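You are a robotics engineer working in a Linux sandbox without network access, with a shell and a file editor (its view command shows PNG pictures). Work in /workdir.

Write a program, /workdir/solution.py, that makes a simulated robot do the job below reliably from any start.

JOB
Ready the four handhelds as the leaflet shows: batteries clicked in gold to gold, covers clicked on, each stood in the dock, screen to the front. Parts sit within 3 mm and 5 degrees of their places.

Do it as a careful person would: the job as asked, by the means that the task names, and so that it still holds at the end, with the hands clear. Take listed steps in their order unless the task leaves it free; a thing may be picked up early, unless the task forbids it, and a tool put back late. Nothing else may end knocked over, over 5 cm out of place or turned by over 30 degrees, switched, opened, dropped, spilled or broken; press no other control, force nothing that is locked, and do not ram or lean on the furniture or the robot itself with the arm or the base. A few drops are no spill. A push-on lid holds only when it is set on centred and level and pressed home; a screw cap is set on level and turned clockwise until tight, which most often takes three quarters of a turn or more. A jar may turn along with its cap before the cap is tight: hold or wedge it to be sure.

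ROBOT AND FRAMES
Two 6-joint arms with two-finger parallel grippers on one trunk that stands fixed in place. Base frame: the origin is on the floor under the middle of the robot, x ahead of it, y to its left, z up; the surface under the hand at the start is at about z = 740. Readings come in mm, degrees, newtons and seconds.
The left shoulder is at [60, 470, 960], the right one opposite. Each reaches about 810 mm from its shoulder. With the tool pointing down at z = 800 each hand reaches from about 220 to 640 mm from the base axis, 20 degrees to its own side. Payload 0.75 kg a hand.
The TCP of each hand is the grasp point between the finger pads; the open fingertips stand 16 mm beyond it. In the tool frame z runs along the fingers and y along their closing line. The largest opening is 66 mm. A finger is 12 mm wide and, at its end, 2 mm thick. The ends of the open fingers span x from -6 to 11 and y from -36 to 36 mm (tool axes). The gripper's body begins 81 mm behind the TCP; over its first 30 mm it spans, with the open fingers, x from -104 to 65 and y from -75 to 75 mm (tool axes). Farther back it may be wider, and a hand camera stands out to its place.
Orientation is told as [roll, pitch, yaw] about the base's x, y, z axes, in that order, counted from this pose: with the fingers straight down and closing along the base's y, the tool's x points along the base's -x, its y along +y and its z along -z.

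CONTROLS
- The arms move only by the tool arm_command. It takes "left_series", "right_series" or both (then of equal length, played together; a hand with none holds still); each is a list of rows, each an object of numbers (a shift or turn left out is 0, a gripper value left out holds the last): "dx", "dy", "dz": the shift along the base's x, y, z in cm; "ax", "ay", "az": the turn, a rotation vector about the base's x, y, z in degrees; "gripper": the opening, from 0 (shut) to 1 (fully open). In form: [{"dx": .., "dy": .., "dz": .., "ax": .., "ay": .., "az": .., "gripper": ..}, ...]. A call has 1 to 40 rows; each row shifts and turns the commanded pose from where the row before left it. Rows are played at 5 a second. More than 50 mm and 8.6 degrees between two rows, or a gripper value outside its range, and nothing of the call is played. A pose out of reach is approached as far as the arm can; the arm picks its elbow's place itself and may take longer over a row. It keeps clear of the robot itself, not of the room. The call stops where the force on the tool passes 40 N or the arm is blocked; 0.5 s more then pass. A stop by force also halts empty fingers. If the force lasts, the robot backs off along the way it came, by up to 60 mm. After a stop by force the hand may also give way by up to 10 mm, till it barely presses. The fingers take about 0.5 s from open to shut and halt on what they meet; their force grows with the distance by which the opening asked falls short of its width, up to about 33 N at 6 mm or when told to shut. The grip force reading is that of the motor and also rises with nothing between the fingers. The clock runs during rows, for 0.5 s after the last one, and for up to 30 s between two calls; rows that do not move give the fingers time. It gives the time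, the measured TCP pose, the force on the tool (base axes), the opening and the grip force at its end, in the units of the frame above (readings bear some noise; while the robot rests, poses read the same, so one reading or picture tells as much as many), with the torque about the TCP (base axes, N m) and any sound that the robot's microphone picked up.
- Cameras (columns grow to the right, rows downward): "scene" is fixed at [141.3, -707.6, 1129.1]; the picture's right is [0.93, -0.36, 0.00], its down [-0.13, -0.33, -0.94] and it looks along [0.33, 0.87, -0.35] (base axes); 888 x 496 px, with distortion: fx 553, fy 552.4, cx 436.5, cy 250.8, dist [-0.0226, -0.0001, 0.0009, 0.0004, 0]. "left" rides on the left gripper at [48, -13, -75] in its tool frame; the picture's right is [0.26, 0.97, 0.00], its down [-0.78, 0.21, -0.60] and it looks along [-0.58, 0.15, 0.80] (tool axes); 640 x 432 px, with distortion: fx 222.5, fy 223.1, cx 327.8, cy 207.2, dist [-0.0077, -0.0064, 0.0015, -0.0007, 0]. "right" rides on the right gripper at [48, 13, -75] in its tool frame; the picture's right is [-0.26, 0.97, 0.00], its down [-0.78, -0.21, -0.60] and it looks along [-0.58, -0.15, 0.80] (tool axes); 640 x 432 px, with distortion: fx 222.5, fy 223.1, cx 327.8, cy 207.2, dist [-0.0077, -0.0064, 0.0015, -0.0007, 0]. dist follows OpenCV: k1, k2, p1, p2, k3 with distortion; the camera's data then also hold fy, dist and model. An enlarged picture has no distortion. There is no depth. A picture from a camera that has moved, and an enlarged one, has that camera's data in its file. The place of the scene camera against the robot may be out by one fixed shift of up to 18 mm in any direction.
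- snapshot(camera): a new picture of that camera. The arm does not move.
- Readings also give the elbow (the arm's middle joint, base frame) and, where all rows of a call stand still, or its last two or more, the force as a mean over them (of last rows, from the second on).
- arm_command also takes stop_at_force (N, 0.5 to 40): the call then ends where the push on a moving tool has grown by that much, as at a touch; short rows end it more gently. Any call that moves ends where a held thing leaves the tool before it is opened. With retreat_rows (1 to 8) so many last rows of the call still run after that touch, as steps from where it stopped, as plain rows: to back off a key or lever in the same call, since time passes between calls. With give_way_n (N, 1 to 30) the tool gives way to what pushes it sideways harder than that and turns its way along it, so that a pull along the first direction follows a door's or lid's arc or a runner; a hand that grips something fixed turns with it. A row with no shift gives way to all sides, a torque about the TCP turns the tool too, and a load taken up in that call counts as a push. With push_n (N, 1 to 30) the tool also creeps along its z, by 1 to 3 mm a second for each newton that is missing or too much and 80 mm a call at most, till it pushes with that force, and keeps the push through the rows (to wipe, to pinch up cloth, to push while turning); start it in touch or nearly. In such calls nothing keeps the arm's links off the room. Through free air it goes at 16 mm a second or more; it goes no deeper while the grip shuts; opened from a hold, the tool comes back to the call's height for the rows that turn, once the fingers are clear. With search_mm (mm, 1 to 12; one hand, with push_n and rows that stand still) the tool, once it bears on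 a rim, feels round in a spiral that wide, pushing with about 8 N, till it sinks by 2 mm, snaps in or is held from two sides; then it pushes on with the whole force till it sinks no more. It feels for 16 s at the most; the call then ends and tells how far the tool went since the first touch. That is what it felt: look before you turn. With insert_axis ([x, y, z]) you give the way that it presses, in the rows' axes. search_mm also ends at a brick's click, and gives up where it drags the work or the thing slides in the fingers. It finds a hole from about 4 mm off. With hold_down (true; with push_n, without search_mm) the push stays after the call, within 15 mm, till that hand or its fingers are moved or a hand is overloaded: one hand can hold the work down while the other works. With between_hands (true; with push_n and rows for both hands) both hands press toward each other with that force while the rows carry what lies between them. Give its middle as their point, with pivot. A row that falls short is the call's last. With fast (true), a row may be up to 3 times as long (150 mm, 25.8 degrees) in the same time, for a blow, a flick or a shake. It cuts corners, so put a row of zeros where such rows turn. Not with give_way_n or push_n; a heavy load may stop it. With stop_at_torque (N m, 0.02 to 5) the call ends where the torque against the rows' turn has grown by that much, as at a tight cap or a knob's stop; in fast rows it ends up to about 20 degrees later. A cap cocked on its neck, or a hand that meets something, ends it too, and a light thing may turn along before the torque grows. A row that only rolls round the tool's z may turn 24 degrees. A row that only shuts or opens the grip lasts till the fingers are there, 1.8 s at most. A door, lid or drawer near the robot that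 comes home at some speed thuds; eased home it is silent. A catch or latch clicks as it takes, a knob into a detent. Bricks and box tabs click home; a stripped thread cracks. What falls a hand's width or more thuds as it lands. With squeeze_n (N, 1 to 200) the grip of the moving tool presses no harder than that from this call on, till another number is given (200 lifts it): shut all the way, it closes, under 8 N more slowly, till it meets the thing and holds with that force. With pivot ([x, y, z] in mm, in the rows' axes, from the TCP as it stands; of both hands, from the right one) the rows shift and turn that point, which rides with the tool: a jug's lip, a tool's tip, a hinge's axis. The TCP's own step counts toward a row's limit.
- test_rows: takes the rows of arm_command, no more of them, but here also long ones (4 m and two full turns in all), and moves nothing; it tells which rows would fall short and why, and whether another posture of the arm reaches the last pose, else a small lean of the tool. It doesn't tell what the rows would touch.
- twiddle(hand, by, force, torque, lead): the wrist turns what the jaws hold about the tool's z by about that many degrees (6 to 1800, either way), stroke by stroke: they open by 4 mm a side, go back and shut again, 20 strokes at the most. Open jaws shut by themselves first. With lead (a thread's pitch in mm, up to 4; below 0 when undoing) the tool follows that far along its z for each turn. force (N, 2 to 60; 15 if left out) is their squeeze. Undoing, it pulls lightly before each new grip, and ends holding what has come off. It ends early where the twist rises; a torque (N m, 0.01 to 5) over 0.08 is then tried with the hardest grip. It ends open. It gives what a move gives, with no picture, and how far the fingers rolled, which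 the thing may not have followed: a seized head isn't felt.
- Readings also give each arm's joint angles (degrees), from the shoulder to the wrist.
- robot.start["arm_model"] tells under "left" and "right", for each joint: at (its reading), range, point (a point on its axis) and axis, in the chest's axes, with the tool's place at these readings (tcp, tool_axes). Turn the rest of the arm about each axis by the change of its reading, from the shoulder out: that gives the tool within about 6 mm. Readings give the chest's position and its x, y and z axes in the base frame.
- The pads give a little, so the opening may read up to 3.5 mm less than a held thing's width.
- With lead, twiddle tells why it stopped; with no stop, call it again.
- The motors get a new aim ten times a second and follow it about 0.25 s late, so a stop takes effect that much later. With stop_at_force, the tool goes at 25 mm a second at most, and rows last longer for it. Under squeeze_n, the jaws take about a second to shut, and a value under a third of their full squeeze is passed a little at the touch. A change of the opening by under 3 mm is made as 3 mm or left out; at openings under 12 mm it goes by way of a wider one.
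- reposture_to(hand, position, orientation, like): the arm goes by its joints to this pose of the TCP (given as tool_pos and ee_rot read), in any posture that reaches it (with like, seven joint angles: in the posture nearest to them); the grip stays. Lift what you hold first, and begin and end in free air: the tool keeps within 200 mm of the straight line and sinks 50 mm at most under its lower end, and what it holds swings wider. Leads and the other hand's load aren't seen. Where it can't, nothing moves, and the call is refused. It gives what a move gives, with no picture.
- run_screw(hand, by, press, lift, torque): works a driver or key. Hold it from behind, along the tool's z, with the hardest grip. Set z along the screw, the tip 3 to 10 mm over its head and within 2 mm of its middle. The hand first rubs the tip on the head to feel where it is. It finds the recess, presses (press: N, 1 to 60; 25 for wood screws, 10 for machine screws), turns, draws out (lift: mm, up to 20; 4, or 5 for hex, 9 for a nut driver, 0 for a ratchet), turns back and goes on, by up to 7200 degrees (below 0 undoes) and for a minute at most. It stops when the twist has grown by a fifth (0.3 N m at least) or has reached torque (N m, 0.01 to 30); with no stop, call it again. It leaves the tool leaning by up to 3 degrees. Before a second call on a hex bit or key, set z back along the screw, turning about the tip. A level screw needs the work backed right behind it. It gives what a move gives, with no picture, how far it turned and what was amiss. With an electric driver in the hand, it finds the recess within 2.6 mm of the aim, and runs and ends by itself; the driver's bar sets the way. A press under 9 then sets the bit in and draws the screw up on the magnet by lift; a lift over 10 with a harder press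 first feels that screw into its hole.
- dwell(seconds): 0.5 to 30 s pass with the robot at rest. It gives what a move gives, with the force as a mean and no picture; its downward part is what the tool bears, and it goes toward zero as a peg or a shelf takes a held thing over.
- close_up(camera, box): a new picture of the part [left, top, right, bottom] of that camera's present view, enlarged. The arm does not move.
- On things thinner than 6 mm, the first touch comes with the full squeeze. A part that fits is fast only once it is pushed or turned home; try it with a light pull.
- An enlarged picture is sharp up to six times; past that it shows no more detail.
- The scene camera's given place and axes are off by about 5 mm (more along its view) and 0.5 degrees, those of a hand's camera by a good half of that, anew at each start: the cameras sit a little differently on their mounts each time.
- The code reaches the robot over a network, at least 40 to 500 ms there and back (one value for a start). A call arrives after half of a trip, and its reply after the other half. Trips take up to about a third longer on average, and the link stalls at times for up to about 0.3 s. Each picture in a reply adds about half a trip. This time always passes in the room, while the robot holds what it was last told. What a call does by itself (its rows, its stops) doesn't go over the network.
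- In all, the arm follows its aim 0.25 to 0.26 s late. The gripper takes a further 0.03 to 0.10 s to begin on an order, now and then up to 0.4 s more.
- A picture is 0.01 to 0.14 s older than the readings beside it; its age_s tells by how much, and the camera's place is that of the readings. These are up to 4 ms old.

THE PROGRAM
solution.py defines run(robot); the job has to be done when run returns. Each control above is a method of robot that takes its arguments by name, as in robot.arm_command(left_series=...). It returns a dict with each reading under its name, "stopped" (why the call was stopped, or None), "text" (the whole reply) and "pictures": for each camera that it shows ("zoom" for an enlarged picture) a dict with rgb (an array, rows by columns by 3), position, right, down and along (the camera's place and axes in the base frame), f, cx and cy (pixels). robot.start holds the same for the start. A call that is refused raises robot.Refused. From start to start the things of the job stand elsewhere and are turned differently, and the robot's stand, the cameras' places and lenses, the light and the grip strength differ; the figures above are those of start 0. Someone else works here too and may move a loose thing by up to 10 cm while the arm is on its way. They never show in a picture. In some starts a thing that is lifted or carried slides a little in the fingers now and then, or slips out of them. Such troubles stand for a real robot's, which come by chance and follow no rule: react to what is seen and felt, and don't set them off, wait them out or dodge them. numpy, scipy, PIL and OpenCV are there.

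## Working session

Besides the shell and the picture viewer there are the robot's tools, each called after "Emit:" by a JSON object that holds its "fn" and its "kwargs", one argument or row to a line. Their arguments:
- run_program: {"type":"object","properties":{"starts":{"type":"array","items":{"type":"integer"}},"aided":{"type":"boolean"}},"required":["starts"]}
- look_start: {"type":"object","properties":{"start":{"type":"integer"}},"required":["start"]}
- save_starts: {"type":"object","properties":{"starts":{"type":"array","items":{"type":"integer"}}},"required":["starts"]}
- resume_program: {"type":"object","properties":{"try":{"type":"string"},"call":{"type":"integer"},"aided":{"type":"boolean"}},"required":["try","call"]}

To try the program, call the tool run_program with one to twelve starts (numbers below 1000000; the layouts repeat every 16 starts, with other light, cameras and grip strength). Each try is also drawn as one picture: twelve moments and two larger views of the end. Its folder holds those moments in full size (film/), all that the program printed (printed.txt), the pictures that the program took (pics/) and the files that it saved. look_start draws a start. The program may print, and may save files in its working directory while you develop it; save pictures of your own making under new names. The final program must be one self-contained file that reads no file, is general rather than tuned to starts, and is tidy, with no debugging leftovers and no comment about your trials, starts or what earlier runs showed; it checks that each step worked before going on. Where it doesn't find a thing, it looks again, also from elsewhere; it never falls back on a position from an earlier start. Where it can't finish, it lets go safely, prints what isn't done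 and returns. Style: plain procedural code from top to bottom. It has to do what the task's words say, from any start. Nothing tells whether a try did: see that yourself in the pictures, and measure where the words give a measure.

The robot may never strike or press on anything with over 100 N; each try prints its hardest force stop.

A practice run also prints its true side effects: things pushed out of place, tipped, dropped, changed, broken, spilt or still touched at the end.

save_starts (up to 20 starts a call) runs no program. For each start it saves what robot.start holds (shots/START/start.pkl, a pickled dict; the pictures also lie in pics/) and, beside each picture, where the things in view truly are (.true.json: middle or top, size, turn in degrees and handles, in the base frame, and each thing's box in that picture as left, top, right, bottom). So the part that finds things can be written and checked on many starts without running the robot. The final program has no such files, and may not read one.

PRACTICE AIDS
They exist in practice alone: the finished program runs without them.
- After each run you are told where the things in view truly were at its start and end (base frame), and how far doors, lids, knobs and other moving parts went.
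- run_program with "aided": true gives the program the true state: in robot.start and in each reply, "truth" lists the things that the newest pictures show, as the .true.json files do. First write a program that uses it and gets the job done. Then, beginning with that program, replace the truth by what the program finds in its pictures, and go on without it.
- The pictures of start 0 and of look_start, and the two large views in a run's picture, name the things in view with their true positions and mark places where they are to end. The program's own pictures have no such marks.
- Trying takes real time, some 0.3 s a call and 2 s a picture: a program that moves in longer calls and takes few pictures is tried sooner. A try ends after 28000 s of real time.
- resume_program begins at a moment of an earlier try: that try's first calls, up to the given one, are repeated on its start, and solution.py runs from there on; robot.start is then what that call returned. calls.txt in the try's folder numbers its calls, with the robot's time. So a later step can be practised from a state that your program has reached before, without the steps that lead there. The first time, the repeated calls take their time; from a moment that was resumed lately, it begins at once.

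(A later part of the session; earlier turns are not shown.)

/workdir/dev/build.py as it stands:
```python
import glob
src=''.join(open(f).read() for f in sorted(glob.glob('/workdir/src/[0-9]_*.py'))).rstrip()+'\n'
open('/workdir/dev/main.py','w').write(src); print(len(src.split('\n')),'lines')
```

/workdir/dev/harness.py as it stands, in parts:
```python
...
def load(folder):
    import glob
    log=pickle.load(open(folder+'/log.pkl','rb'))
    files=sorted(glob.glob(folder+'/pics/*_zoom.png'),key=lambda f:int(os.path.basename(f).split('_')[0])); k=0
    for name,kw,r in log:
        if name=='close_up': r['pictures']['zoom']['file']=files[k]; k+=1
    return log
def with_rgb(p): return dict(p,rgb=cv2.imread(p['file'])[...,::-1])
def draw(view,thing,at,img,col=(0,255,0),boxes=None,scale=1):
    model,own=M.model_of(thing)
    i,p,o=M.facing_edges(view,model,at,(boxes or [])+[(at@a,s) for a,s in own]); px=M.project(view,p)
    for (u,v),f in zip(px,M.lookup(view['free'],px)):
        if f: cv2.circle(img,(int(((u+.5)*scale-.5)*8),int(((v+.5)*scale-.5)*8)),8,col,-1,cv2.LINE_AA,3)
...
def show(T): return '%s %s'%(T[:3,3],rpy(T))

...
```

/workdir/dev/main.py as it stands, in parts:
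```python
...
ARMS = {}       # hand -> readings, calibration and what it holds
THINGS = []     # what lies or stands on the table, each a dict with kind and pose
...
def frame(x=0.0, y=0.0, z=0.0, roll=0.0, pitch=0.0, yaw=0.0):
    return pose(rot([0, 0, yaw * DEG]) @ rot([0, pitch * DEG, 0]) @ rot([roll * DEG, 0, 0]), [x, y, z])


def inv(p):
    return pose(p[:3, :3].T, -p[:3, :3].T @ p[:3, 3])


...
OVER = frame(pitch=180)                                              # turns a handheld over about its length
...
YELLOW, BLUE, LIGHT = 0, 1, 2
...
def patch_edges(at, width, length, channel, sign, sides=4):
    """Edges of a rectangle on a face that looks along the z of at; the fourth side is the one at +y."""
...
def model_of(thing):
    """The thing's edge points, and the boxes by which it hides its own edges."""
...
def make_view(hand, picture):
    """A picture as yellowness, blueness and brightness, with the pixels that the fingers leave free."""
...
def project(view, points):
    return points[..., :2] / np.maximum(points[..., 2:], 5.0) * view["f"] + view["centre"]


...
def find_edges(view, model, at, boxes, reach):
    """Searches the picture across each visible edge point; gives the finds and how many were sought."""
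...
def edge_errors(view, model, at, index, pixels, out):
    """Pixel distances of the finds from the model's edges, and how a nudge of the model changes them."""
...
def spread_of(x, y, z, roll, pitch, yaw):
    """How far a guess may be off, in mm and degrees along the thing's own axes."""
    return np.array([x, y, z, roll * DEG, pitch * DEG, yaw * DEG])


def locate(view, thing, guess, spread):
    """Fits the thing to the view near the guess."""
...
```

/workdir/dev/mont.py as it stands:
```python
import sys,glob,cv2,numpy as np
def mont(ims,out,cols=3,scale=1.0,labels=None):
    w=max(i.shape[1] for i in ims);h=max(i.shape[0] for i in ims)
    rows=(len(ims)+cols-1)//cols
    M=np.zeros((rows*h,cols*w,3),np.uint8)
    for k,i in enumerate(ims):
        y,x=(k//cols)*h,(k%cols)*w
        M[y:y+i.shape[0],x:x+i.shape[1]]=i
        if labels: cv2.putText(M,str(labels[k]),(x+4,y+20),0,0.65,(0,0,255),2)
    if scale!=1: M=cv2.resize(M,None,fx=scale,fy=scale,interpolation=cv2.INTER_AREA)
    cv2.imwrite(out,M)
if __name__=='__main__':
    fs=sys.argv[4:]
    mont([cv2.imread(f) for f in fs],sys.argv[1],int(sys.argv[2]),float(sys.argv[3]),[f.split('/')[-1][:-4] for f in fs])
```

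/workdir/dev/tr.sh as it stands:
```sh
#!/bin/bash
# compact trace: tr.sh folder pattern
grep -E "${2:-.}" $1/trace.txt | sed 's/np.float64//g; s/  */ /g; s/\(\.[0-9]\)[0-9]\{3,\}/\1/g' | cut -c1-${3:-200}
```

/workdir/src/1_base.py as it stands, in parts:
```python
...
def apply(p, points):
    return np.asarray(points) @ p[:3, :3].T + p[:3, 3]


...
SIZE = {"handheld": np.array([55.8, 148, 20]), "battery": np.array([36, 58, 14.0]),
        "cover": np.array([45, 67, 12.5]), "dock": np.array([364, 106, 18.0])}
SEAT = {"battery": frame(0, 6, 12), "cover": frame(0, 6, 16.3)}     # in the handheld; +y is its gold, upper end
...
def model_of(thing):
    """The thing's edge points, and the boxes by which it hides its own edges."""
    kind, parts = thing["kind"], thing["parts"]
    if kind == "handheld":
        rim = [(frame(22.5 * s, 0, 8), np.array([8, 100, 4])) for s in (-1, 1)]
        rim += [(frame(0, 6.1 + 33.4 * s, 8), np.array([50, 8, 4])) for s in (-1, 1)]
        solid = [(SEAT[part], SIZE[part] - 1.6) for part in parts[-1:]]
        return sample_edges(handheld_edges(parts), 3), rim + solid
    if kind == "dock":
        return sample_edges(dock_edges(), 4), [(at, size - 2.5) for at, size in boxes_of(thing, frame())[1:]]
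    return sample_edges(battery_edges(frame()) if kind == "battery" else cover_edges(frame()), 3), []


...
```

Emit:
{"fn": "resume_program", "kwargs": {
  "try": "runs/021_start4",
  "call": 419,
  "aided": true
}}

```text
start 4: the program ran to its end; ended at 608 s after 68 calls; force stops 0; side effects: hh unit3 is still touched; picture: runs/023_start4/film.png
truly, at the start (base frame, mm): charging dock middle [507.0, 63.0, 771.0], turned -77.0 degrees; handheld middle [291.0, 213.0, 750.0], turned -91.0 degrees; handheld middle [277.0, 121.0, 750.0], turned -83.0 degrees; handheld middle [291.0, 37.0, 750.0], turned -88.0 degrees; handheld middle [281.0, -106.0, 750.0], turned -86.0 degrees; battery middle [285.0, 326.0, 747.0], turned -128.0 degrees; battery cover middle [273.0, -211.0, 746.0], turned -87.0 degrees; battery middle [463.0, 433.0, 747.0], turned -112.0 degrees; battery cover middle [397.0, -365.0, 746.0], turned -116.0 degrees; battery middle [512.0, 310.0, 747.0], turned 67.0 degrees; battery cover middle [414.0, -188.0, 746.0], turned -113.0 degrees; battery middle [244.0, 508.0, 747.0], turned 144.0 degrees; battery cover middle [389.0, -285.0, 746.0], turned -90.0 degrees; leaflet middle [764.0, 101.0, 873.0], turned -87.0 degrees
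truly, at the end (base frame, mm): charging dock middle [507.0, 63.0, 771.0], turned -77.0 degrees; handheld middle [290.0, 214.0, 750.0], turned -91.0 degrees; handheld middle [275.0, 121.0, 750.0], turned -82.0 degrees; handheld middle [551.0, -62.0, 838.0], turned 103.0 degrees; handheld middle [333.0, -1.0, 914.0], turned 0.0 degrees; battery middle [564.0, -59.0, 841.0], turned 103.0 degrees; battery cover middle [568.0, -58.0, 840.0], turned -77.0 degrees; battery middle [333.0, -11.0, 923.0], turned 0.0 degrees; battery cover middle [296.0, 214.0, 766.0], turned 89.0 degrees; battery middle [296.0, 214.0, 762.0], turned -91.0 degrees; battery cover middle [281.0, 122.0, 766.0], turned 98.0 degrees; battery middle [281.0, 122.0, 762.0], turned -82.0 degrees; battery cover middle [333.0, -15.0, 924.0], turned -180.0 degrees; leaflet middle [764.0, 101.0, 873.0], turned -87.0 degrees
failed 487
```

```bash
cd /workdir && dev/tr.sh runs/023_start4 . 210; ls runs/023_start4/pics | head -40
```

```text
move_handheld @419 t=507
pick @419 t=507 left handheld[293.1 39.8 750.9] [ 0. 3. 11.] [-180. 0. -90.]
 see #422 handheld ['battery', 'cover'] 278/0.96 moved [-2.5 0.5 -0.2] [-0.8 -0.1 -0. ] at [293.5 42.4 750.7] [ -0.6 0.1 -88.2] true [295.0, 39.0, 750.0] yaw -88.0 tilt 0
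 approach (30, 20) [-0.3 0.7 -0.1 0.2 -0.1 0.2] F [-2.2 2.7 2.1]
 see #425 handheld ['battery', 'cover'] 242/0.95 moved [-0.5 -0.2 0.1] [-0.1 -0.1 -0. ] at [293.3 42.9 750.8] [ -0.7 -0. -88.3] true [295.0, 39.0, 750.0] yaw -88.0 tilt 0
 approach (12, 5, 0) [-1.2 0.3 -0.4 0.1 0.1 -0.1] F [-2.9 3.7 2.6]
 see #431 handheld ['battery', 'cover'] 220/0.93 moved [ 0.2 0.3 -0.1] [ 0.2 -0.1 -0. ] at [291.6 48.2 768.8] [ -1. 1.3 -88.4] true [293.0, 44.0, 768.0] yaw -88.0 tilt 1
hand_over @431 t=519 left [ 0. 45. -11.] [-0. 0. 90.]
 see #435 handheld ['battery', 'cover'] 97/0.69 moved [ 1.7 1.5 -6.5] [-0.6 -0.4 0.4] at [326. -5.4 915.8] [ 73.9 -0.1 179.7] true [328.0, -3.0, 915.0] yaw 180.0 tilt 74
 approach (50, 38, 32) [-0.3 0.2 -1.2 0.1 0.4 -0.2] F [-3.3 -3.1 1.4]
 see #439 handheld ['battery', 'cover'] 100/0.71 moved [ 0.5 -2.9 1.5] [-0.1 0.1 -0.3] at [325.5 -2.9 912.9] [ 73.7 0.1 179.7] true [328.0, -3.0, 915.0] yaw 180.0 tilt 74
 approach (28, 26) [-0. -0.4 1.1 -0.1 0.1 0.3] F [-3.1 -4.1 3.3]
 approach (16, 7, 0) [-0.4 0.2 -0.6 0.1 -0.1 -0. ] F [-3.3 -3. 1.7]
release @445 t=542 left 
 see #450 handheld ['battery', 'cover'] 93/0.73 moved [ 0.5 -1.6 0.2] [ 0. 0.9 -0.3] at [325.3 -1.6 909.8] [ 74. 0.6 -179.5] true [328.0, -2.0, 913.0] yaw 180.0 tilt 75
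dock @450 t=550 right 
 see #453 handheld ['battery', 'cover'] 103/0.80 moved [ 0. 2.7 -0.2] [ 2.2 -1.2 0.1] at [561.1 -61.7 905.9] [104.8 0.3 101.5] true [563.0, -63.0, 904.0] yaw 102.0 tilt 103
 see #453 dock [] 121/0.72 moved [ 1.1 -1.9 0.8] [ 1.3 -0.1 0.3] at [504.4 64. 749.8] [ 1.3 -0.1 -76.7] true [507.0, 63.0, 771.0] yaw -77.0 tilt 0
 approach (58, 52) [-0.8 -1.7 -2.4 -0.2 0.4 0.1] F [1.8 0.8 0.5]
 see #456 handheld ['battery', 'cover'] 105/0.82 moved [ 0.1 0.1 -0.1] [-0.4 0.1 0.1] at [553.4 -60.8 882.7] [100.8 0.2 103.6] true [556.0, -62.0, 881.0] yaw 104.0 tilt 100
 see #456 dock [] 124/0.78 moved [0.1 0. 0.2] [-0.3 -0. -0. ] at [504.5 63.9 750. ] [ 0.9 -0.1 -76.8] true [507.0, 63.0, 771.0] yaw -77.0 tilt 0
 approach (48, 45) [-0.4 -1.6 -2.6 -0.1 0.3 -0.1] F [-4.9 -5.7 1.8]
 approach (36,) [-2.1 -0.1 -2.1 -0.7 0.1 -0.1] F [ 1.5 0. -0.1]
 approach (27,) [-2.2 -0.6 -2.1 -0.6 0.1 0.3] F [0.4 2.2 1.3]
 approach (18,) [-1.5 -0.9 -4.3 -0.4 0.7 -0. ] F [-2.3 -3.4 1.5]
 approach (9,) [-0.6 -0.8 -2.2 -0.3 0.6 -0.1] F [-2.5 -2.1 1.8]
 approach (2,) [ 0.5 0.6 3.6 0.1 -0.7 0.3] F [-0.6 0.5 2.5]
 approach (-2,) [ 0.8 -0.3 7.4 0.4 -1. 0. ] F [-1.5 -3.4 5.9]
 approach (-4,) [ 2.2 0. 9. 0.4 -1.3 -0.1] F [-1.7 -2.4 11.1]
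 see #466 handheld ['battery', 'cover'] 65/0.70 moved [ 0. -0. -1.7] [1.6 0.1 0.1] at [545.2 -61.7 839.6] [101.3 -0.1 103.3] true [547.0, -63.0, 839.0] yaw 103.0 tilt 101
 see #466 dock [] 111/0.86 moved [ 0.3 -0.5 -0.2] [-0.2 0. 0.1] at [504.1 63.6 749.8] [ 0.7 -0.1 -76.7] true [507.0, 63.0, 771.0] yaw -77.0 tilt 0
 slot [ 1. 0.8 5.9 0. 0. -0. ]
release @466 t=574 right 
 see #470 handheld ['battery', 'cover'] 73/0.78 moved [ 0.1 -1.3 3.7] [ 0.2 -0.1 -0.2] at [548.4 -61.3 837.6] [101.5 0.1 103.2] true [551.0, -62.0, 838.0] yaw 103.0 tilt 105
 see #471 dock [] 139/0.90 moved [ 0.2 -0.2 0.1] [0. 0. 0.1] at [503.9 63.3 749.9] [ 0.8 -0.1 -76.6] true [507.0, 63.0, 771.0] yaw -77.0 tilt 0
 slot [[ 1. 0. -0. 0.3]
 [-0. 1. -0. 4.7]
 [ 0. 0. 1. 3.6]
 [ 0. 0. 0. 1. ]]
move_handheld @471 t=578
pick @471 t=578 right handheld[ 282.2 -109.4 750.8] [ 0. 3. 11.] [-180. 0. -90.]
 see #474 handheld ['battery', 'cover'] 286/0.99 moved [-0.1 0.3 -0.3] [-0. -0.1 -0. ] at [ 282.5 -109.3 750.5] [ -0. -0.2 -86.9] true [284.0, -109.0, 750.0] yaw -87.0 tilt 0
 approach (30, 20) [ 0.5 -0.5 0.5 0.1 -0.1 -0.2] F [ 0.3 -0.3 2.1]
 see #477 handheld ['battery', 'cover'] 252/0.99 moved [ 0.3 0.1 -0. ] [-0.1 0.1 -0. ] at [ 282.5 -109.6 750.5] [ -0.1 -0.1 -86.9] true [284.0, -109.0, 750.0] yaw -87.0 tilt 0
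 approach (12, 5, 0) [-0.3 -1. -1.1 -0.1 0. 0. ] F [-1.6 -1.9 3.4]
 see #483 handheld ['battery', 'cover'] 238/0.99 moved [1.1 0.1 0.4] [ 0.3 -0.1 -0. ] at [ 279.6 -115.5 770.8] [ -0.4 -1.1 -86.9] true [281.0, -115.0, 770.0] yaw -87.0 tilt 1
hand_over @483 t=595 right [ 0. 45. -11.] [-0. 0. 90.]
 see #487 handheld ['battery', 'cover'] 71/0.55 72/0.56 moved [ 0.7 7.1 -7.1] [2.7 1.6 1. ] at [330.7 -1.3 914.6] [74.5 -0.2 0. ] true [333.0, -1.0, 914.0] yaw 0.0 tilt 75
Traceback (most recent call last):
 File "solution.py", line 9, in run
 while any(h.get('slot') is None for h in M.things('handheld')): M.move_handheld(robot)
 ~~~~~~~~~~~~~~~^^^^^^^
 File "/workdir/dev/harness.py", line 78, in g
 return f(robot,*a,**k)
 File "/workdir/dev/main.py", line 1215, in move_handheld
 hand_over(robot, picker, second)
 ~~~~~~~~~^^^^^^^^^^^^^^^^^^^^^^^
 File "/workdir/dev/harness.py", line 78, in g
 return f(robot,*a,**k)
 File "/workdir/dev/main.py", line 1181, in hand_over
 inspect(robot, taker, handheld, spread)
 ~~~~~~~^^^^^^^^^^^^^^^^^^^^^^^^^^^^^^^^
 File "/workdir/dev/main.py", line 1071, in inspect
 raise Mishap(f"the {thing['kind']} is not where it was")
main.Mishap: the handheld is not where it was
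462_zoom.json
462_zoom.png
466_zoom.json
466_zoom.png
469_zoom.json
469_zoom.png
475_zoom.json
475_zoom.png
479_zoom.json
479_zoom.png
483_zoom.json
483_zoom.png
495_zoom.json
495_zoom.png
498_zoom.json
498_zoom.png
502_zoom.json
502_zoom.png
512_zoom.json
512_zoom.png
516_zoom.json
516_zoom.png
517_zoom.json
517_zoom.png
520_zoom.json
520_zoom.png
523_zoom.json
523_zoom.png
529_zoom.json
529_zoom.png
534_zoom.json
534_zoom.png
```

View /workdir/runs/023_start4/film.png

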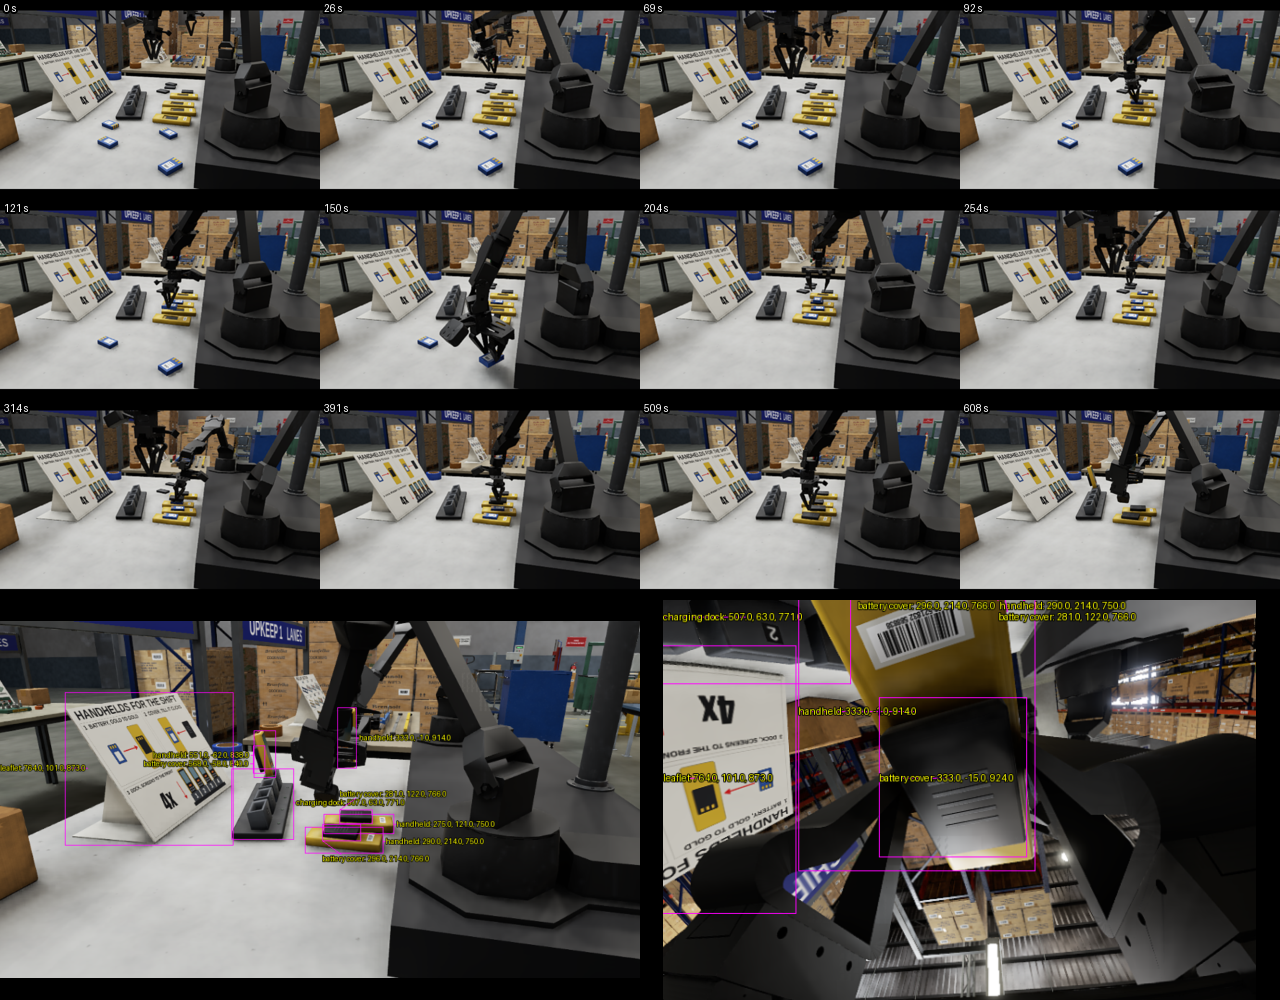

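```bash
cd /workdir && P=runs/023_start4/pics; python3 dev/mont.py /tmp/m.png 3 0.75 $P/475_zoom.png $P/479_zoom.png $P/483_zoom.png $P/495_zoom.png $P/498_zoom.png $P/512_zoom.png $P/516_zoom.png $P/517_zoom.png $P/534_zoom.png; ls start0/pics; python3 -c "
import json;d=json.load(open('shots/4/pics/000_scene.true.json'));print(str(d)[:700])"
```

```text
000_left.json
000_left.png
000_right.json
000_right.png
000_scene.json
000_scene.png
{'time_s': 0.0, 'things': [{'name': 'charging dock', 'centre': [507.0, 63.0, 771.0], 'size': [364.0, 106.0, 63.0], 'yaw': -77.0, 'tilt': 0, 'foot_top_z': [740.0, 803.0], 'box': [321, 205, 407, 303]}, {'name': 'handheld', 'centre': [291.0, 213.0, 750.0], 'size': [56.0, 148.0, 20.0], 'yaw': -91.0, 'tilt': 0, 'foot_top_z': [740.0, 760.0], 'box': [423, 286, 531, 322]}, {'name': 'handheld', 'centre': [277.0, 121.0, 750.0], 'size': [56.0, 148.0, 20.0], 'yaw': -83.0, 'tilt': 0, 'foot_top_z': [740.0, 760.0], 'box': [448, 267, 545, 295]}, {'name': 'handheld', 'centre': [291.0, 37.0, 750.0], 'size': [56.0, 148.0, 20.0], 'yaw': -88.0, 'tilt': 0, 'foot_top_z': [740.0, 760.0], 'box': [450, 250, 539, 272]
```

View /tmp/m.png

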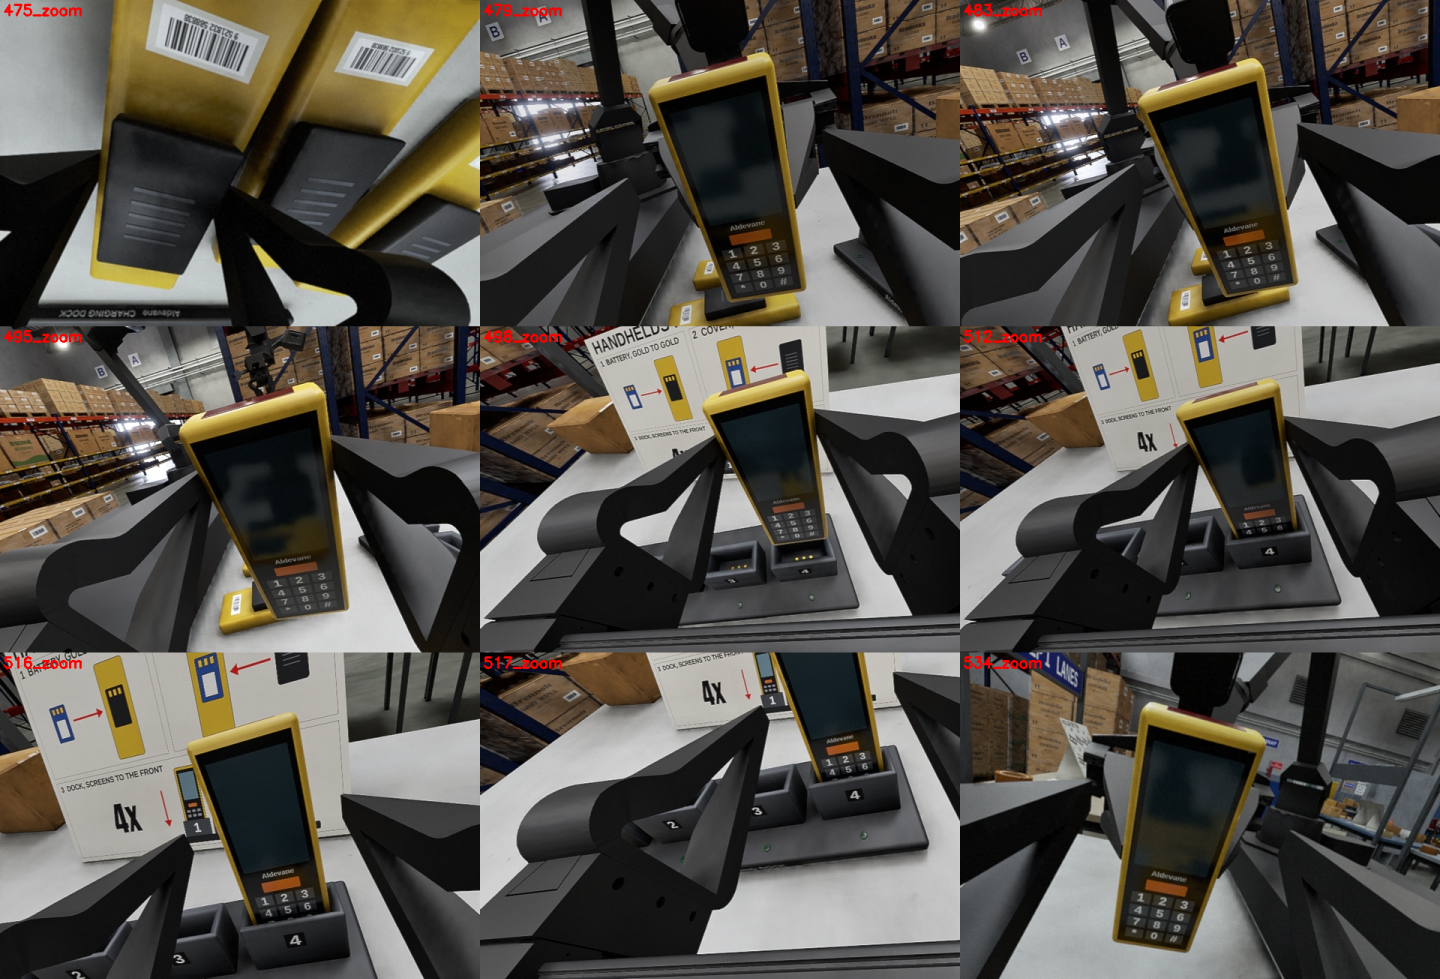

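```bash
cd /workdir && cat > /tmp/r.py <<'E'
import sys; sys.path.insert(0,'/workdir/dev')
from harness import *
folder='runs/023_start4'
log=load(folder); pics=[r['pictures']['zoom'] for n,k,r in log if n=='close_up']
F=pickle.load(open(folder+'/fits.pkl','rb'))
ims=[]
for f in F:
    v=f['view']
    if f['snap'][2]['kind']!='handheld' or v['call'] not in (435,439,450,456,487): continue
    img=cv2.imread(pics[v['n']]['file'])
    x,y=np.meshgrid(np.arange(35,-35,-.2),np.arange(80,-80,-.2))
    px=M.project(v,M.apply(M.inv(v['camera'])@f['pose'],np.dstack([x,y,np.full(x.shape,-10.1)])))
    r=cv2.remap(img,px.astype(np.float32),None,cv2.INTER_LINEAR)
    r=(255*(r/255.)**.7).astype(np.uint8)
    x,z=np.meshgrid(np.arange(35,-35,-.2),np.arange(14,-14,-.2))
    px=M.project(v,M.apply(M.inv(v['camera'])@f['pose'],np.dstack([x,np.full(x.shape,74.1),z])))
    r2=cv2.remap(img,px.astype(np.float32),None,cv2.INTER_LINEAR)
    for t in range(-70,80,10): cv2.line(r,(0,400-t*5),(12,400-t*5),(0,255,0))
    for t in range(-30,40,10): cv2.line(r,(175+t*5,0),(175+t*5,12),(0,255,0))
    ims.append(np.vstack([r2,r]))
cv2.imwrite('/tmp/m.png',np.hstack(ims[:4]))
E
python3 /tmp/r.py
```

```text
(no output)
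```

View /tmp/m.png

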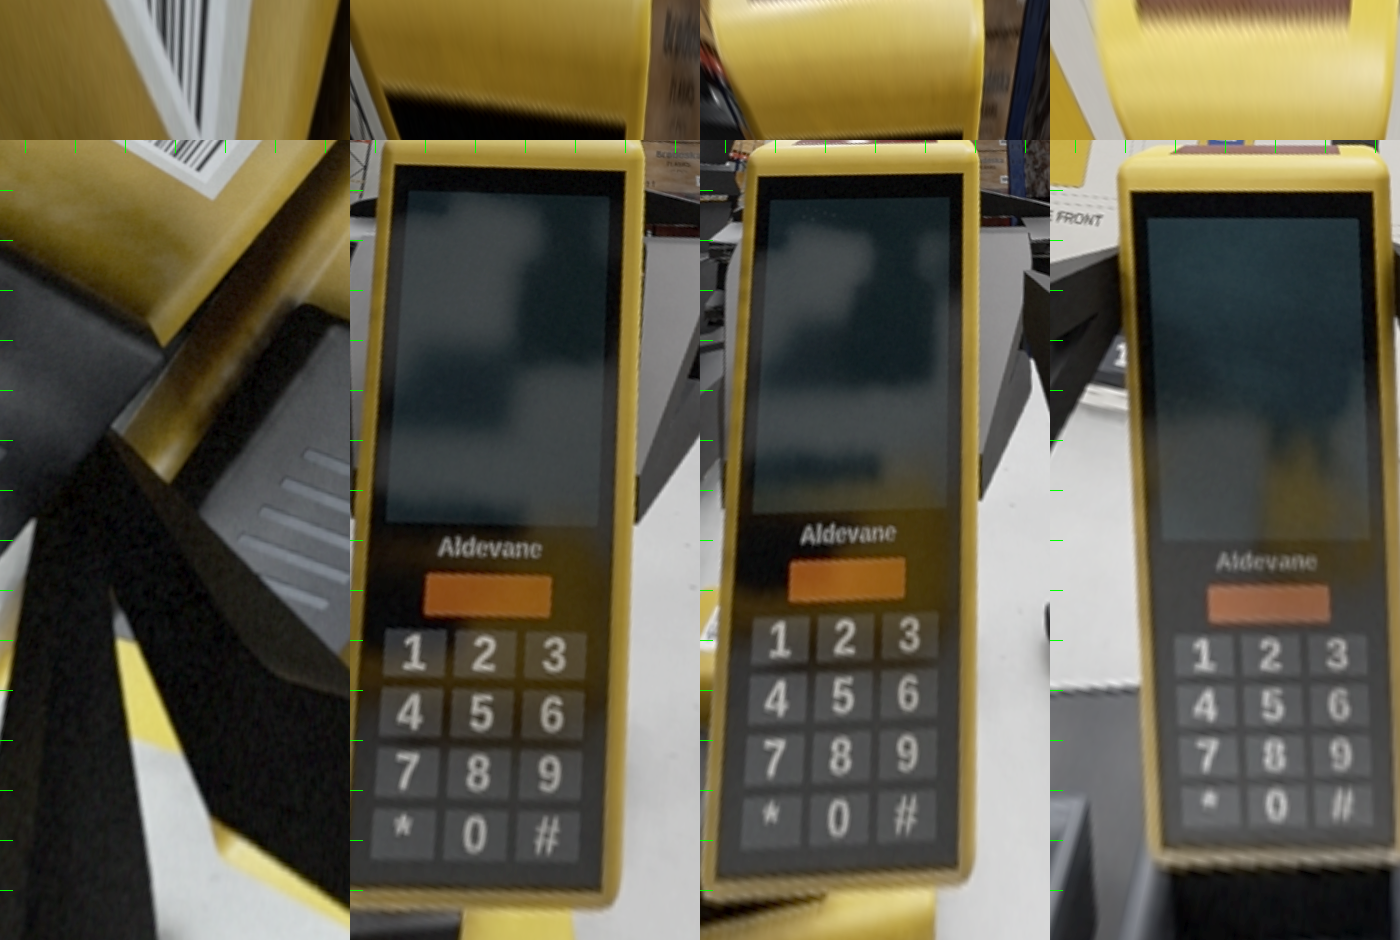

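View /workdir/start0/pics/000_scene.png

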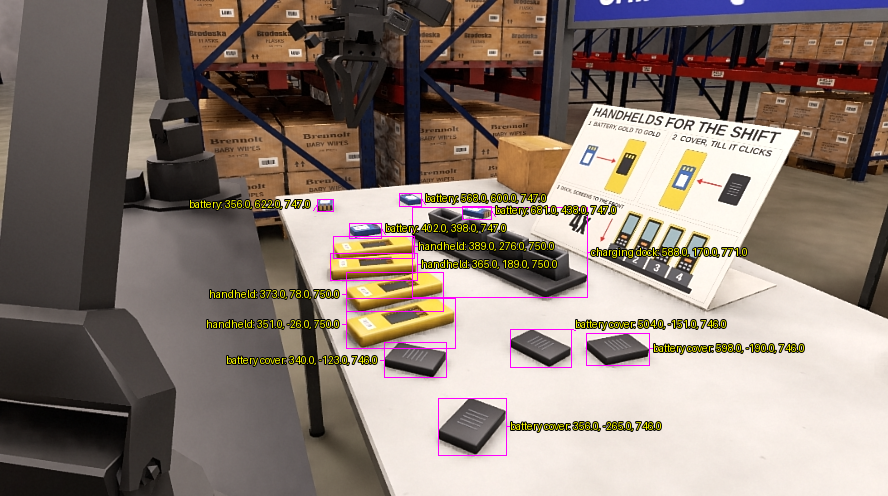

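```bash
cd /workdir && cat > /tmp/r.py <<'E'
import sys; sys.path.insert(0,'/workdir/dev')
from harness import *
from main import *
folder='runs/023_start4'
log=load(folder); pics=[r['pictures']['zoom'] for n,k,r in log if n=='close_up']
F=[f for f in pickle.load(open(folder+'/fits.pkl','rb')) if f['snap'][2]['kind']=='handheld' and f['view']['call'] in (435,439,450,453,456,466,470,487)]
def view_of(f):
    A,T,th=f['snap']; M.ARMS.update(A); M.THINGS[:]=T; v=f['view']
    M.ARMS[v['hand']]['width']=v['width']
    return M.make_view(v['hand'],with_rgb(pics[v['n']])),th
he0=M.handheld_edges
P=dict(w=48,l=140,cy=0,kw=24,kl=8,ky=-14,ww=36,wl=10,wz=0)
def he(parts):
    return (patch_edges(OVER@frame(0,P['cy'],10.1),P['w'],P['l'],YELLOW,-1)+patch_edges(OVER@frame(0,P['ky'],10.2),P['kw'],P['kl'],YELLOW,1)
      +patch_edges(frame(0,74.1,P['wz'],roll=-90),P['ww'],P['wl'],YELLOW,-1)+he0(parts))
M.handheld_edges=he
for it in range(4):
  R=[[] for _ in range(12)]
  for k,f in enumerate(F):
    v,th=view_of(f)
    fit=M.locate(v,th,f['pose'],spread_of(3,5,5,2,2,2)); 
    model,own=M.model_of(th); counts=[max(2,int(np.linalg.norm(e[1]-e[0])/3)) for e in he(th['parts'])]; eid=np.repeat(np.arange(len(counts)),counts)
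    i,px,out,n=M.find_edges(v,model,fit['pose'],[(fit['pose']@a,s) for a,s in own],7)
    e,sl=M.edge_errors(v,model,fit['pose'],i,px,out)
    mm=-e/np.abs((sl[:,:3]*(model['n2'][i]@fit['pose'][:3,:3].T)).sum(1))
    for j in range(12): R[j]+=list(mm[eid[i]==j])
    if it==3:
        print(f['view']['call'],fit['count'],round(fit['share'],2),show(fit['pose']))
        img=cv2.imread(pics[f['view']['n']]['file']); draw(v,th,fit['pose'],img); cv2.imwrite('/tmp/e%d.png'%k,img)
  m=np.array([np.median(r) if r else 0 for r in R]); print(m.round(2).tolist(),[len(r) for r in R])
  for o,(a,b,c,sg) in zip((0,4,8),(('w','l','cy',1),('kw','kl','ky',1),('ww','wl','wz',-1))):
    P[a]+=m[o]+m[o+1]; P[b]+=m[o+2]+m[o+3]
    if c!='cy': P[c]+=sg*(m[o+3]-m[o+2])/2
  print({k:round(float(x),1) for k,x in P.items()})
E
python3 /tmp/r.py; python3 dev/mont.py /tmp/m.png 3 0.75 /tmp/e[0-7].png
```

```text
[-0.09, -0.63, -1.76, -0.11, 0.95, 0.85, 1.06, 0.36, 0.0, 2.67, 14.68, -0.57] [248, 145, 68, 95, 10, 7, 28, 38, 0, 1, 14, 64]
{'w': 47.3, 'l': 138.1, 'cy': 0.0, 'kw': 25.8, 'kl': 9.4, 'ky': -14.4, 'ww': 38.7, 'wl': 24.1, 'wz': 7.6}
[-0.04, -0.23, -3.32, 0.05, 0.12, 0.13, 0.23, 0.12, 3.54, -0.22, 0.3, 2.92] [259, 191, 70, 94, 16, 12, 35, 47, 3, 21, 22, 51]
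{'w': 47.0, 'l': 134.9, 'cy': 0.0, 'kw': 26.1, 'kl': 9.8, 'ky': -14.4, 'ww': 42.0, 'wl': 27.3, 'wz': 6.3}
[-0.01, -0.15, -0.36, 0.03, 0.15, -0.17, 0.49, -0.23, -1.3, -0.32, -2.39, 3.71] [257, 181, 63, 91, 15, 10, 31, 41, 4, 16, 23, 43]
{'w': 46.9, 'l': 134.5, 'cy': 0.0, 'kw': 26.0, 'kl': 10.0, 'ky': -14.8, 'ww': 40.4, 'wl': 28.6, 'wz': 3.3}
435 26 0.08 [323.1   1.6 915.9] [  71.8   -2.5 -178.4]
439 207 0.77 [319.2  -6.6 918.3] [  77.    -2.2 -178.7]
450 202 0.78 [318.4   4.4 912.7] [  80.     0.1 -177.6]
453 123 0.4 [552.1 -57.9 899.4] [104.9   0.6  94.2]
456 114 0.38 [562.2 -64.1 882.6] [ 97.2   1.1 105.8]
466 166 0.69 [547.1 -61.1 837.7] [ 99.2  -0.2 104.8]
470 69 0.32 [552.6 -71.5 839.7] [102.2   0.3 104.2]
487 9 0.03 [327.5  11.1 909.8] [77.1 -0.7  1.6]
[0.01, -0.1, -0.51, 0.13, 0.06, -0.04, 0.1, -0.3, -0.35, -0.06, -1.32, 0.29] [246, 192, 67, 91, 13, 10, 34, 40, 3, 15, 23, 42]
{'w': 46.8, 'l': 134.1, 'cy': 0.0, 'kw': 26.1, 'kl': 9.8, 'ky': -15.0, 'ww': 39.9, 'wl': 27.6, 'wz': 2.5}
```

View /tmp/m.png

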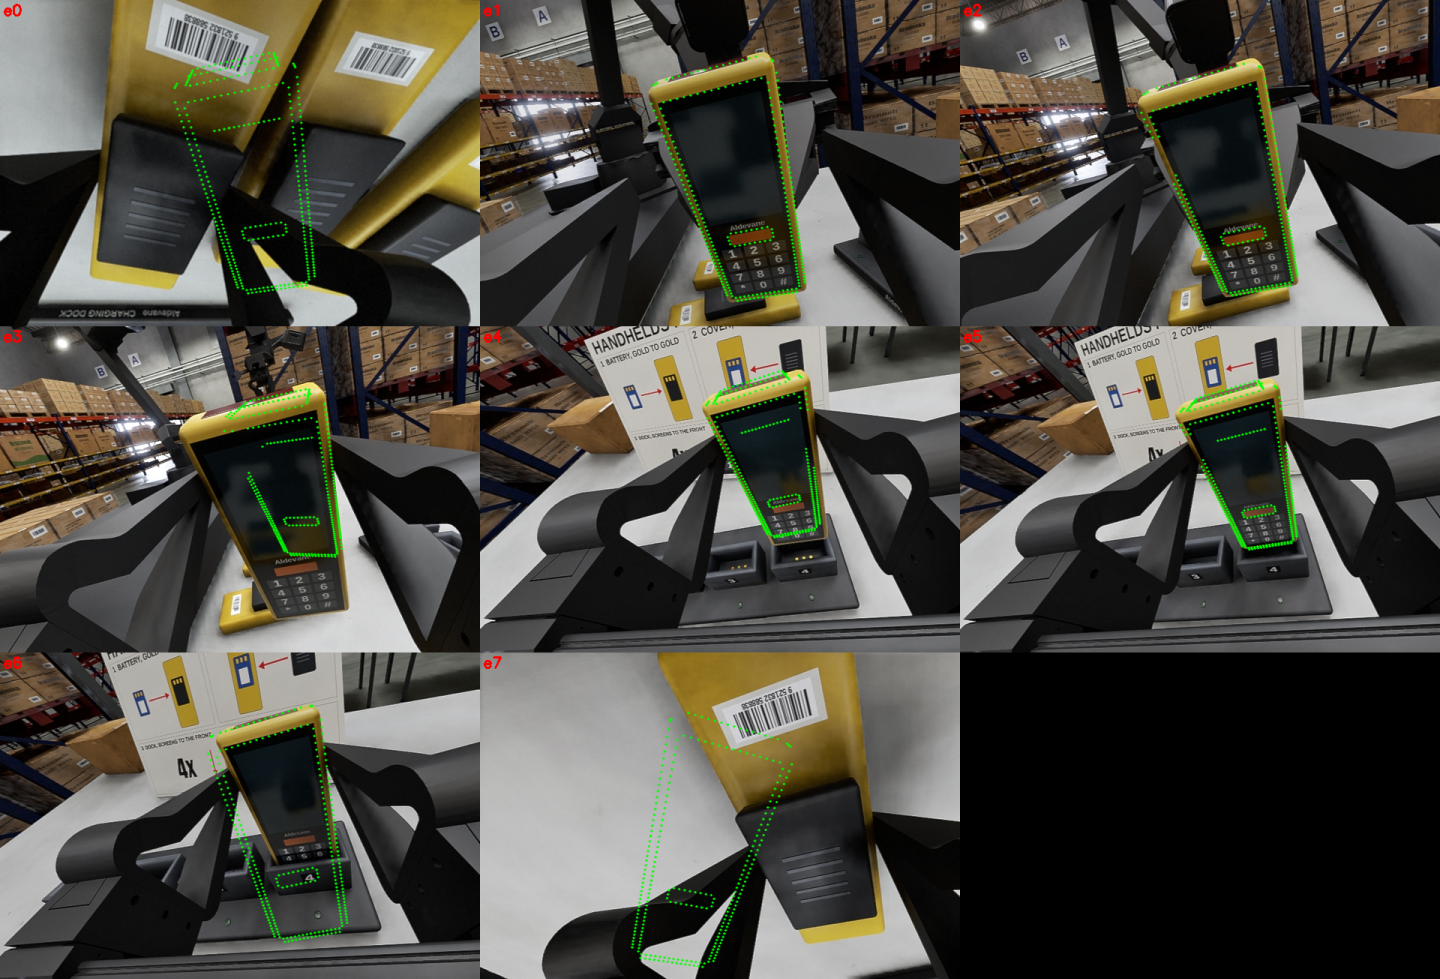

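```bash
cd /workdir && python3 - <<'E'
def sub(f,a,b):
    s=open(f).read(); assert s.count(a)==1,(f,a,s.count(a)); open(f,'w').write(s.replace(a,b))
sub('dev/harness.py',"split('_')[0])); k=0","split('_')[0])); k=len(files)-sum(x[0]=='close_up' for x in log)")
sub('src/1_base.py','''        solid = [(SEAT[part], SIZE[part] - 1.6) for part in parts[-1:]]
''','''        solid = [(frame(z=-2.5), np.array([51, 143, 11]))] + [(SEAT[part], SIZE[part] - 1.6) for part in parts[-1:]]
''')
E
cat > dev/sub.py <<'E'
def sub(f,a,b):
    f='/workdir/'+f; s=open(f).read(); assert s.count(a)==1,(f,a,s.count(a)); open(f,'w').write(s.replace(a,b))
E
python3 dev/build.py; sed -i 's/w=48,l=140,cy=0,kw=24,kl=8,ky=-14,ww=36,wl=10/w=47,l=137,cy=0,kw=25,kl=8,ky=-14,ww=36,wl=8/; s/s in own\],7)/s in own],4)/' /tmp/r.py; python3 /tmp/r.py; python3 dev/mont.py /tmp/m.png 3 0.75 /tmp/e[0267].png /tmp/e[45].png
```

```text
1217 lines
[0.01, -0.13, -1.97, -0.04, 0.46, 0.51, 1.49, 0.01, 1.86, 0.02, -0.54, -0.71] [346, 323, 79, 120, 16, 16, 64, 61, 1, 4, 21, 72]
{'w': 46.9, 'l': 135.0, 'cy': 0.0, 'kw': 26.0, 'kl': 9.5, 'ky': -14.7, 'ww': 37.9, 'wl': 6.7, 'wz': 0.1}
[0.02, -0.12, -0.17, -0.03, -0.08, -0.11, 0.68, -0.28, -1.72, -0.67, -4.73, 1.43] [339, 315, 81, 109, 22, 24, 64, 64, 1, 10, 26, 79]
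{'w': 46.8, 'l': 134.8, 'cy': 0.0, 'kw': 25.8, 'kl': 9.9, 'ky': -15.2, 'ww': 35.5, 'wl': 3.4, 'wz': -3.0}
[0.03, -0.1, -0.32, -0.02, 0.02, 0.01, 0.56, -0.28, -0.55, 0.02, -0.5, 2.05] [339, 316, 85, 110, 24, 24, 64, 64, 1, 8, 22, 72]
{'w': 46.7, 'l': 134.4, 'cy': 0.0, 'kw': 25.8, 'kl': 10.2, 'ky': -15.6, 'ww': 35.0, 'wl': 5.0, 'wz': -4.3}
435 231 0.79 [325.8  -4.1 915.5] [ 74.5   0.3 179.7]
439 228 0.78 [325.6  -3.6 915.3] [  74.4    0.5 -179.9]
450 236 0.86 [325.4  -2.7 912.5] [  74.7    0.8 -178.3]
453 214 0.78 [561.4 -61.8 905.8] [103.3   0.1 102.5]
456 206 0.75 [553.7 -61.  882.5] [ 99.8   0.1 104.8]
466 163 0.79 [545.2 -61.9 839.4] [101.1  -0.1 104.3]
470 177 0.87 [549.9 -61.  839.7] [104.   -0.1 103.8]
487 216 0.73 [330.7   2.3 911.8] [73.1  0.1  0.6]
[0.04, -0.08, -0.42, 0.01, 0.02, 0.01, 0.42, -0.39, -0.27, 0.17, -0.13, 1.53] [340, 316, 91, 108, 24, 24, 64, 64, 1, 8, 24, 71]
{'w': 46.7, 'l': 134.0, 'cy': 0.0, 'kw': 25.9, 'kl': 10.2, 'ky': -16.0, 'ww': 34.9, 'wl': 6.4, 'wz': -5.1}
```

View /tmp/m.png

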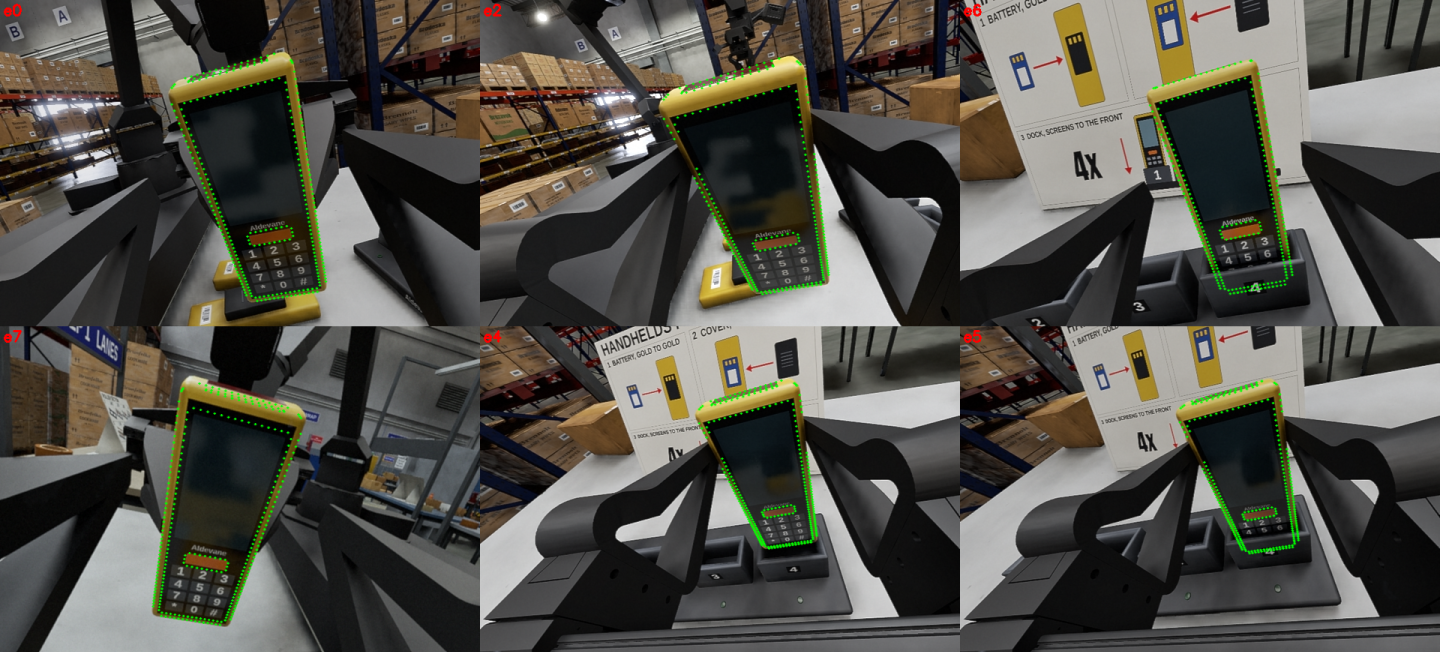

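```bash
cd /workdir && python3 - <<'E'
s=open('/tmp/r.py').read().split("for it in range(4):")[0]
s+='''
def he(parts):
    e=patch_edges(OVER@frame(0,0,10.1),46.8,P['l'],YELLOW,-1)
    return e+he0(parts)
M.handheld_edges=he
ims=[]
for l in (139,):
  P['l']=l
  for f in F:
    if f['view']['call'] not in (439,450,470,487): continue
    v,th=view_of(f)
    fit=M.locate(v,th,f['pose'],spread_of(3,5,5,2,2,2)); print(l,fit['count'],fit['share'],show(fit['pose']))
    img=cv2.imread(pics[f['view']['n']]['file'])
    x,y=np.meshgrid(np.arange(35,-35,-.2),np.arange(80,-80,-.2))
    px=M.project(v,M.apply(M.inv(v['camera'])@fit['pose'],np.dstack([x,y,np.full(x.shape,-10.1)])))
    r=cv2.remap(img,px.astype(np.float32),None,cv2.INTER_LINEAR)
    r=(255*(r/255.)**.7).astype(np.uint8)
    x,z=np.meshgrid(np.arange(35,-35,-.2),np.arange(14,-14,-.2))
    px=M.project(v,M.apply(M.inv(v['camera'])@fit['pose'],np.dstack([x,np.full(x.shape,74.1),z])))
    r2=cv2.remap(img,px.astype(np.float32),None,cv2.INTER_LINEAR)
    for t in range(-70,80,10): cv2.line(r,(0,400-t*5),(22,400-t*5),(0,255,0))
    for t in range(-30,40,10): cv2.line(r,(175+t*5,0),(175+t*5,12),(0,255,0))
    ims.append(np.vstack([r2,r]))
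cv2.imwrite('/tmp/m.png',np.hstack(ims[:4]))
'''
open('/tmp/r2.py','w').write(s)
E
python3 /tmp/r2.py
```

```text
139 211 0.844 [325.4  -2.4 913.2] [  74.3    0.9 -178.5]
139 184 0.7965367965367965 [325.3  -1.8 910.6] [  74.2    1.  -177.6]
139 170 0.9444444444444444 [549.4 -61.1 837.4] [104.   -0.  103.5]
139 190 0.76 [330.7   1.1 908. ] [73.1  0.1  0.6]
```

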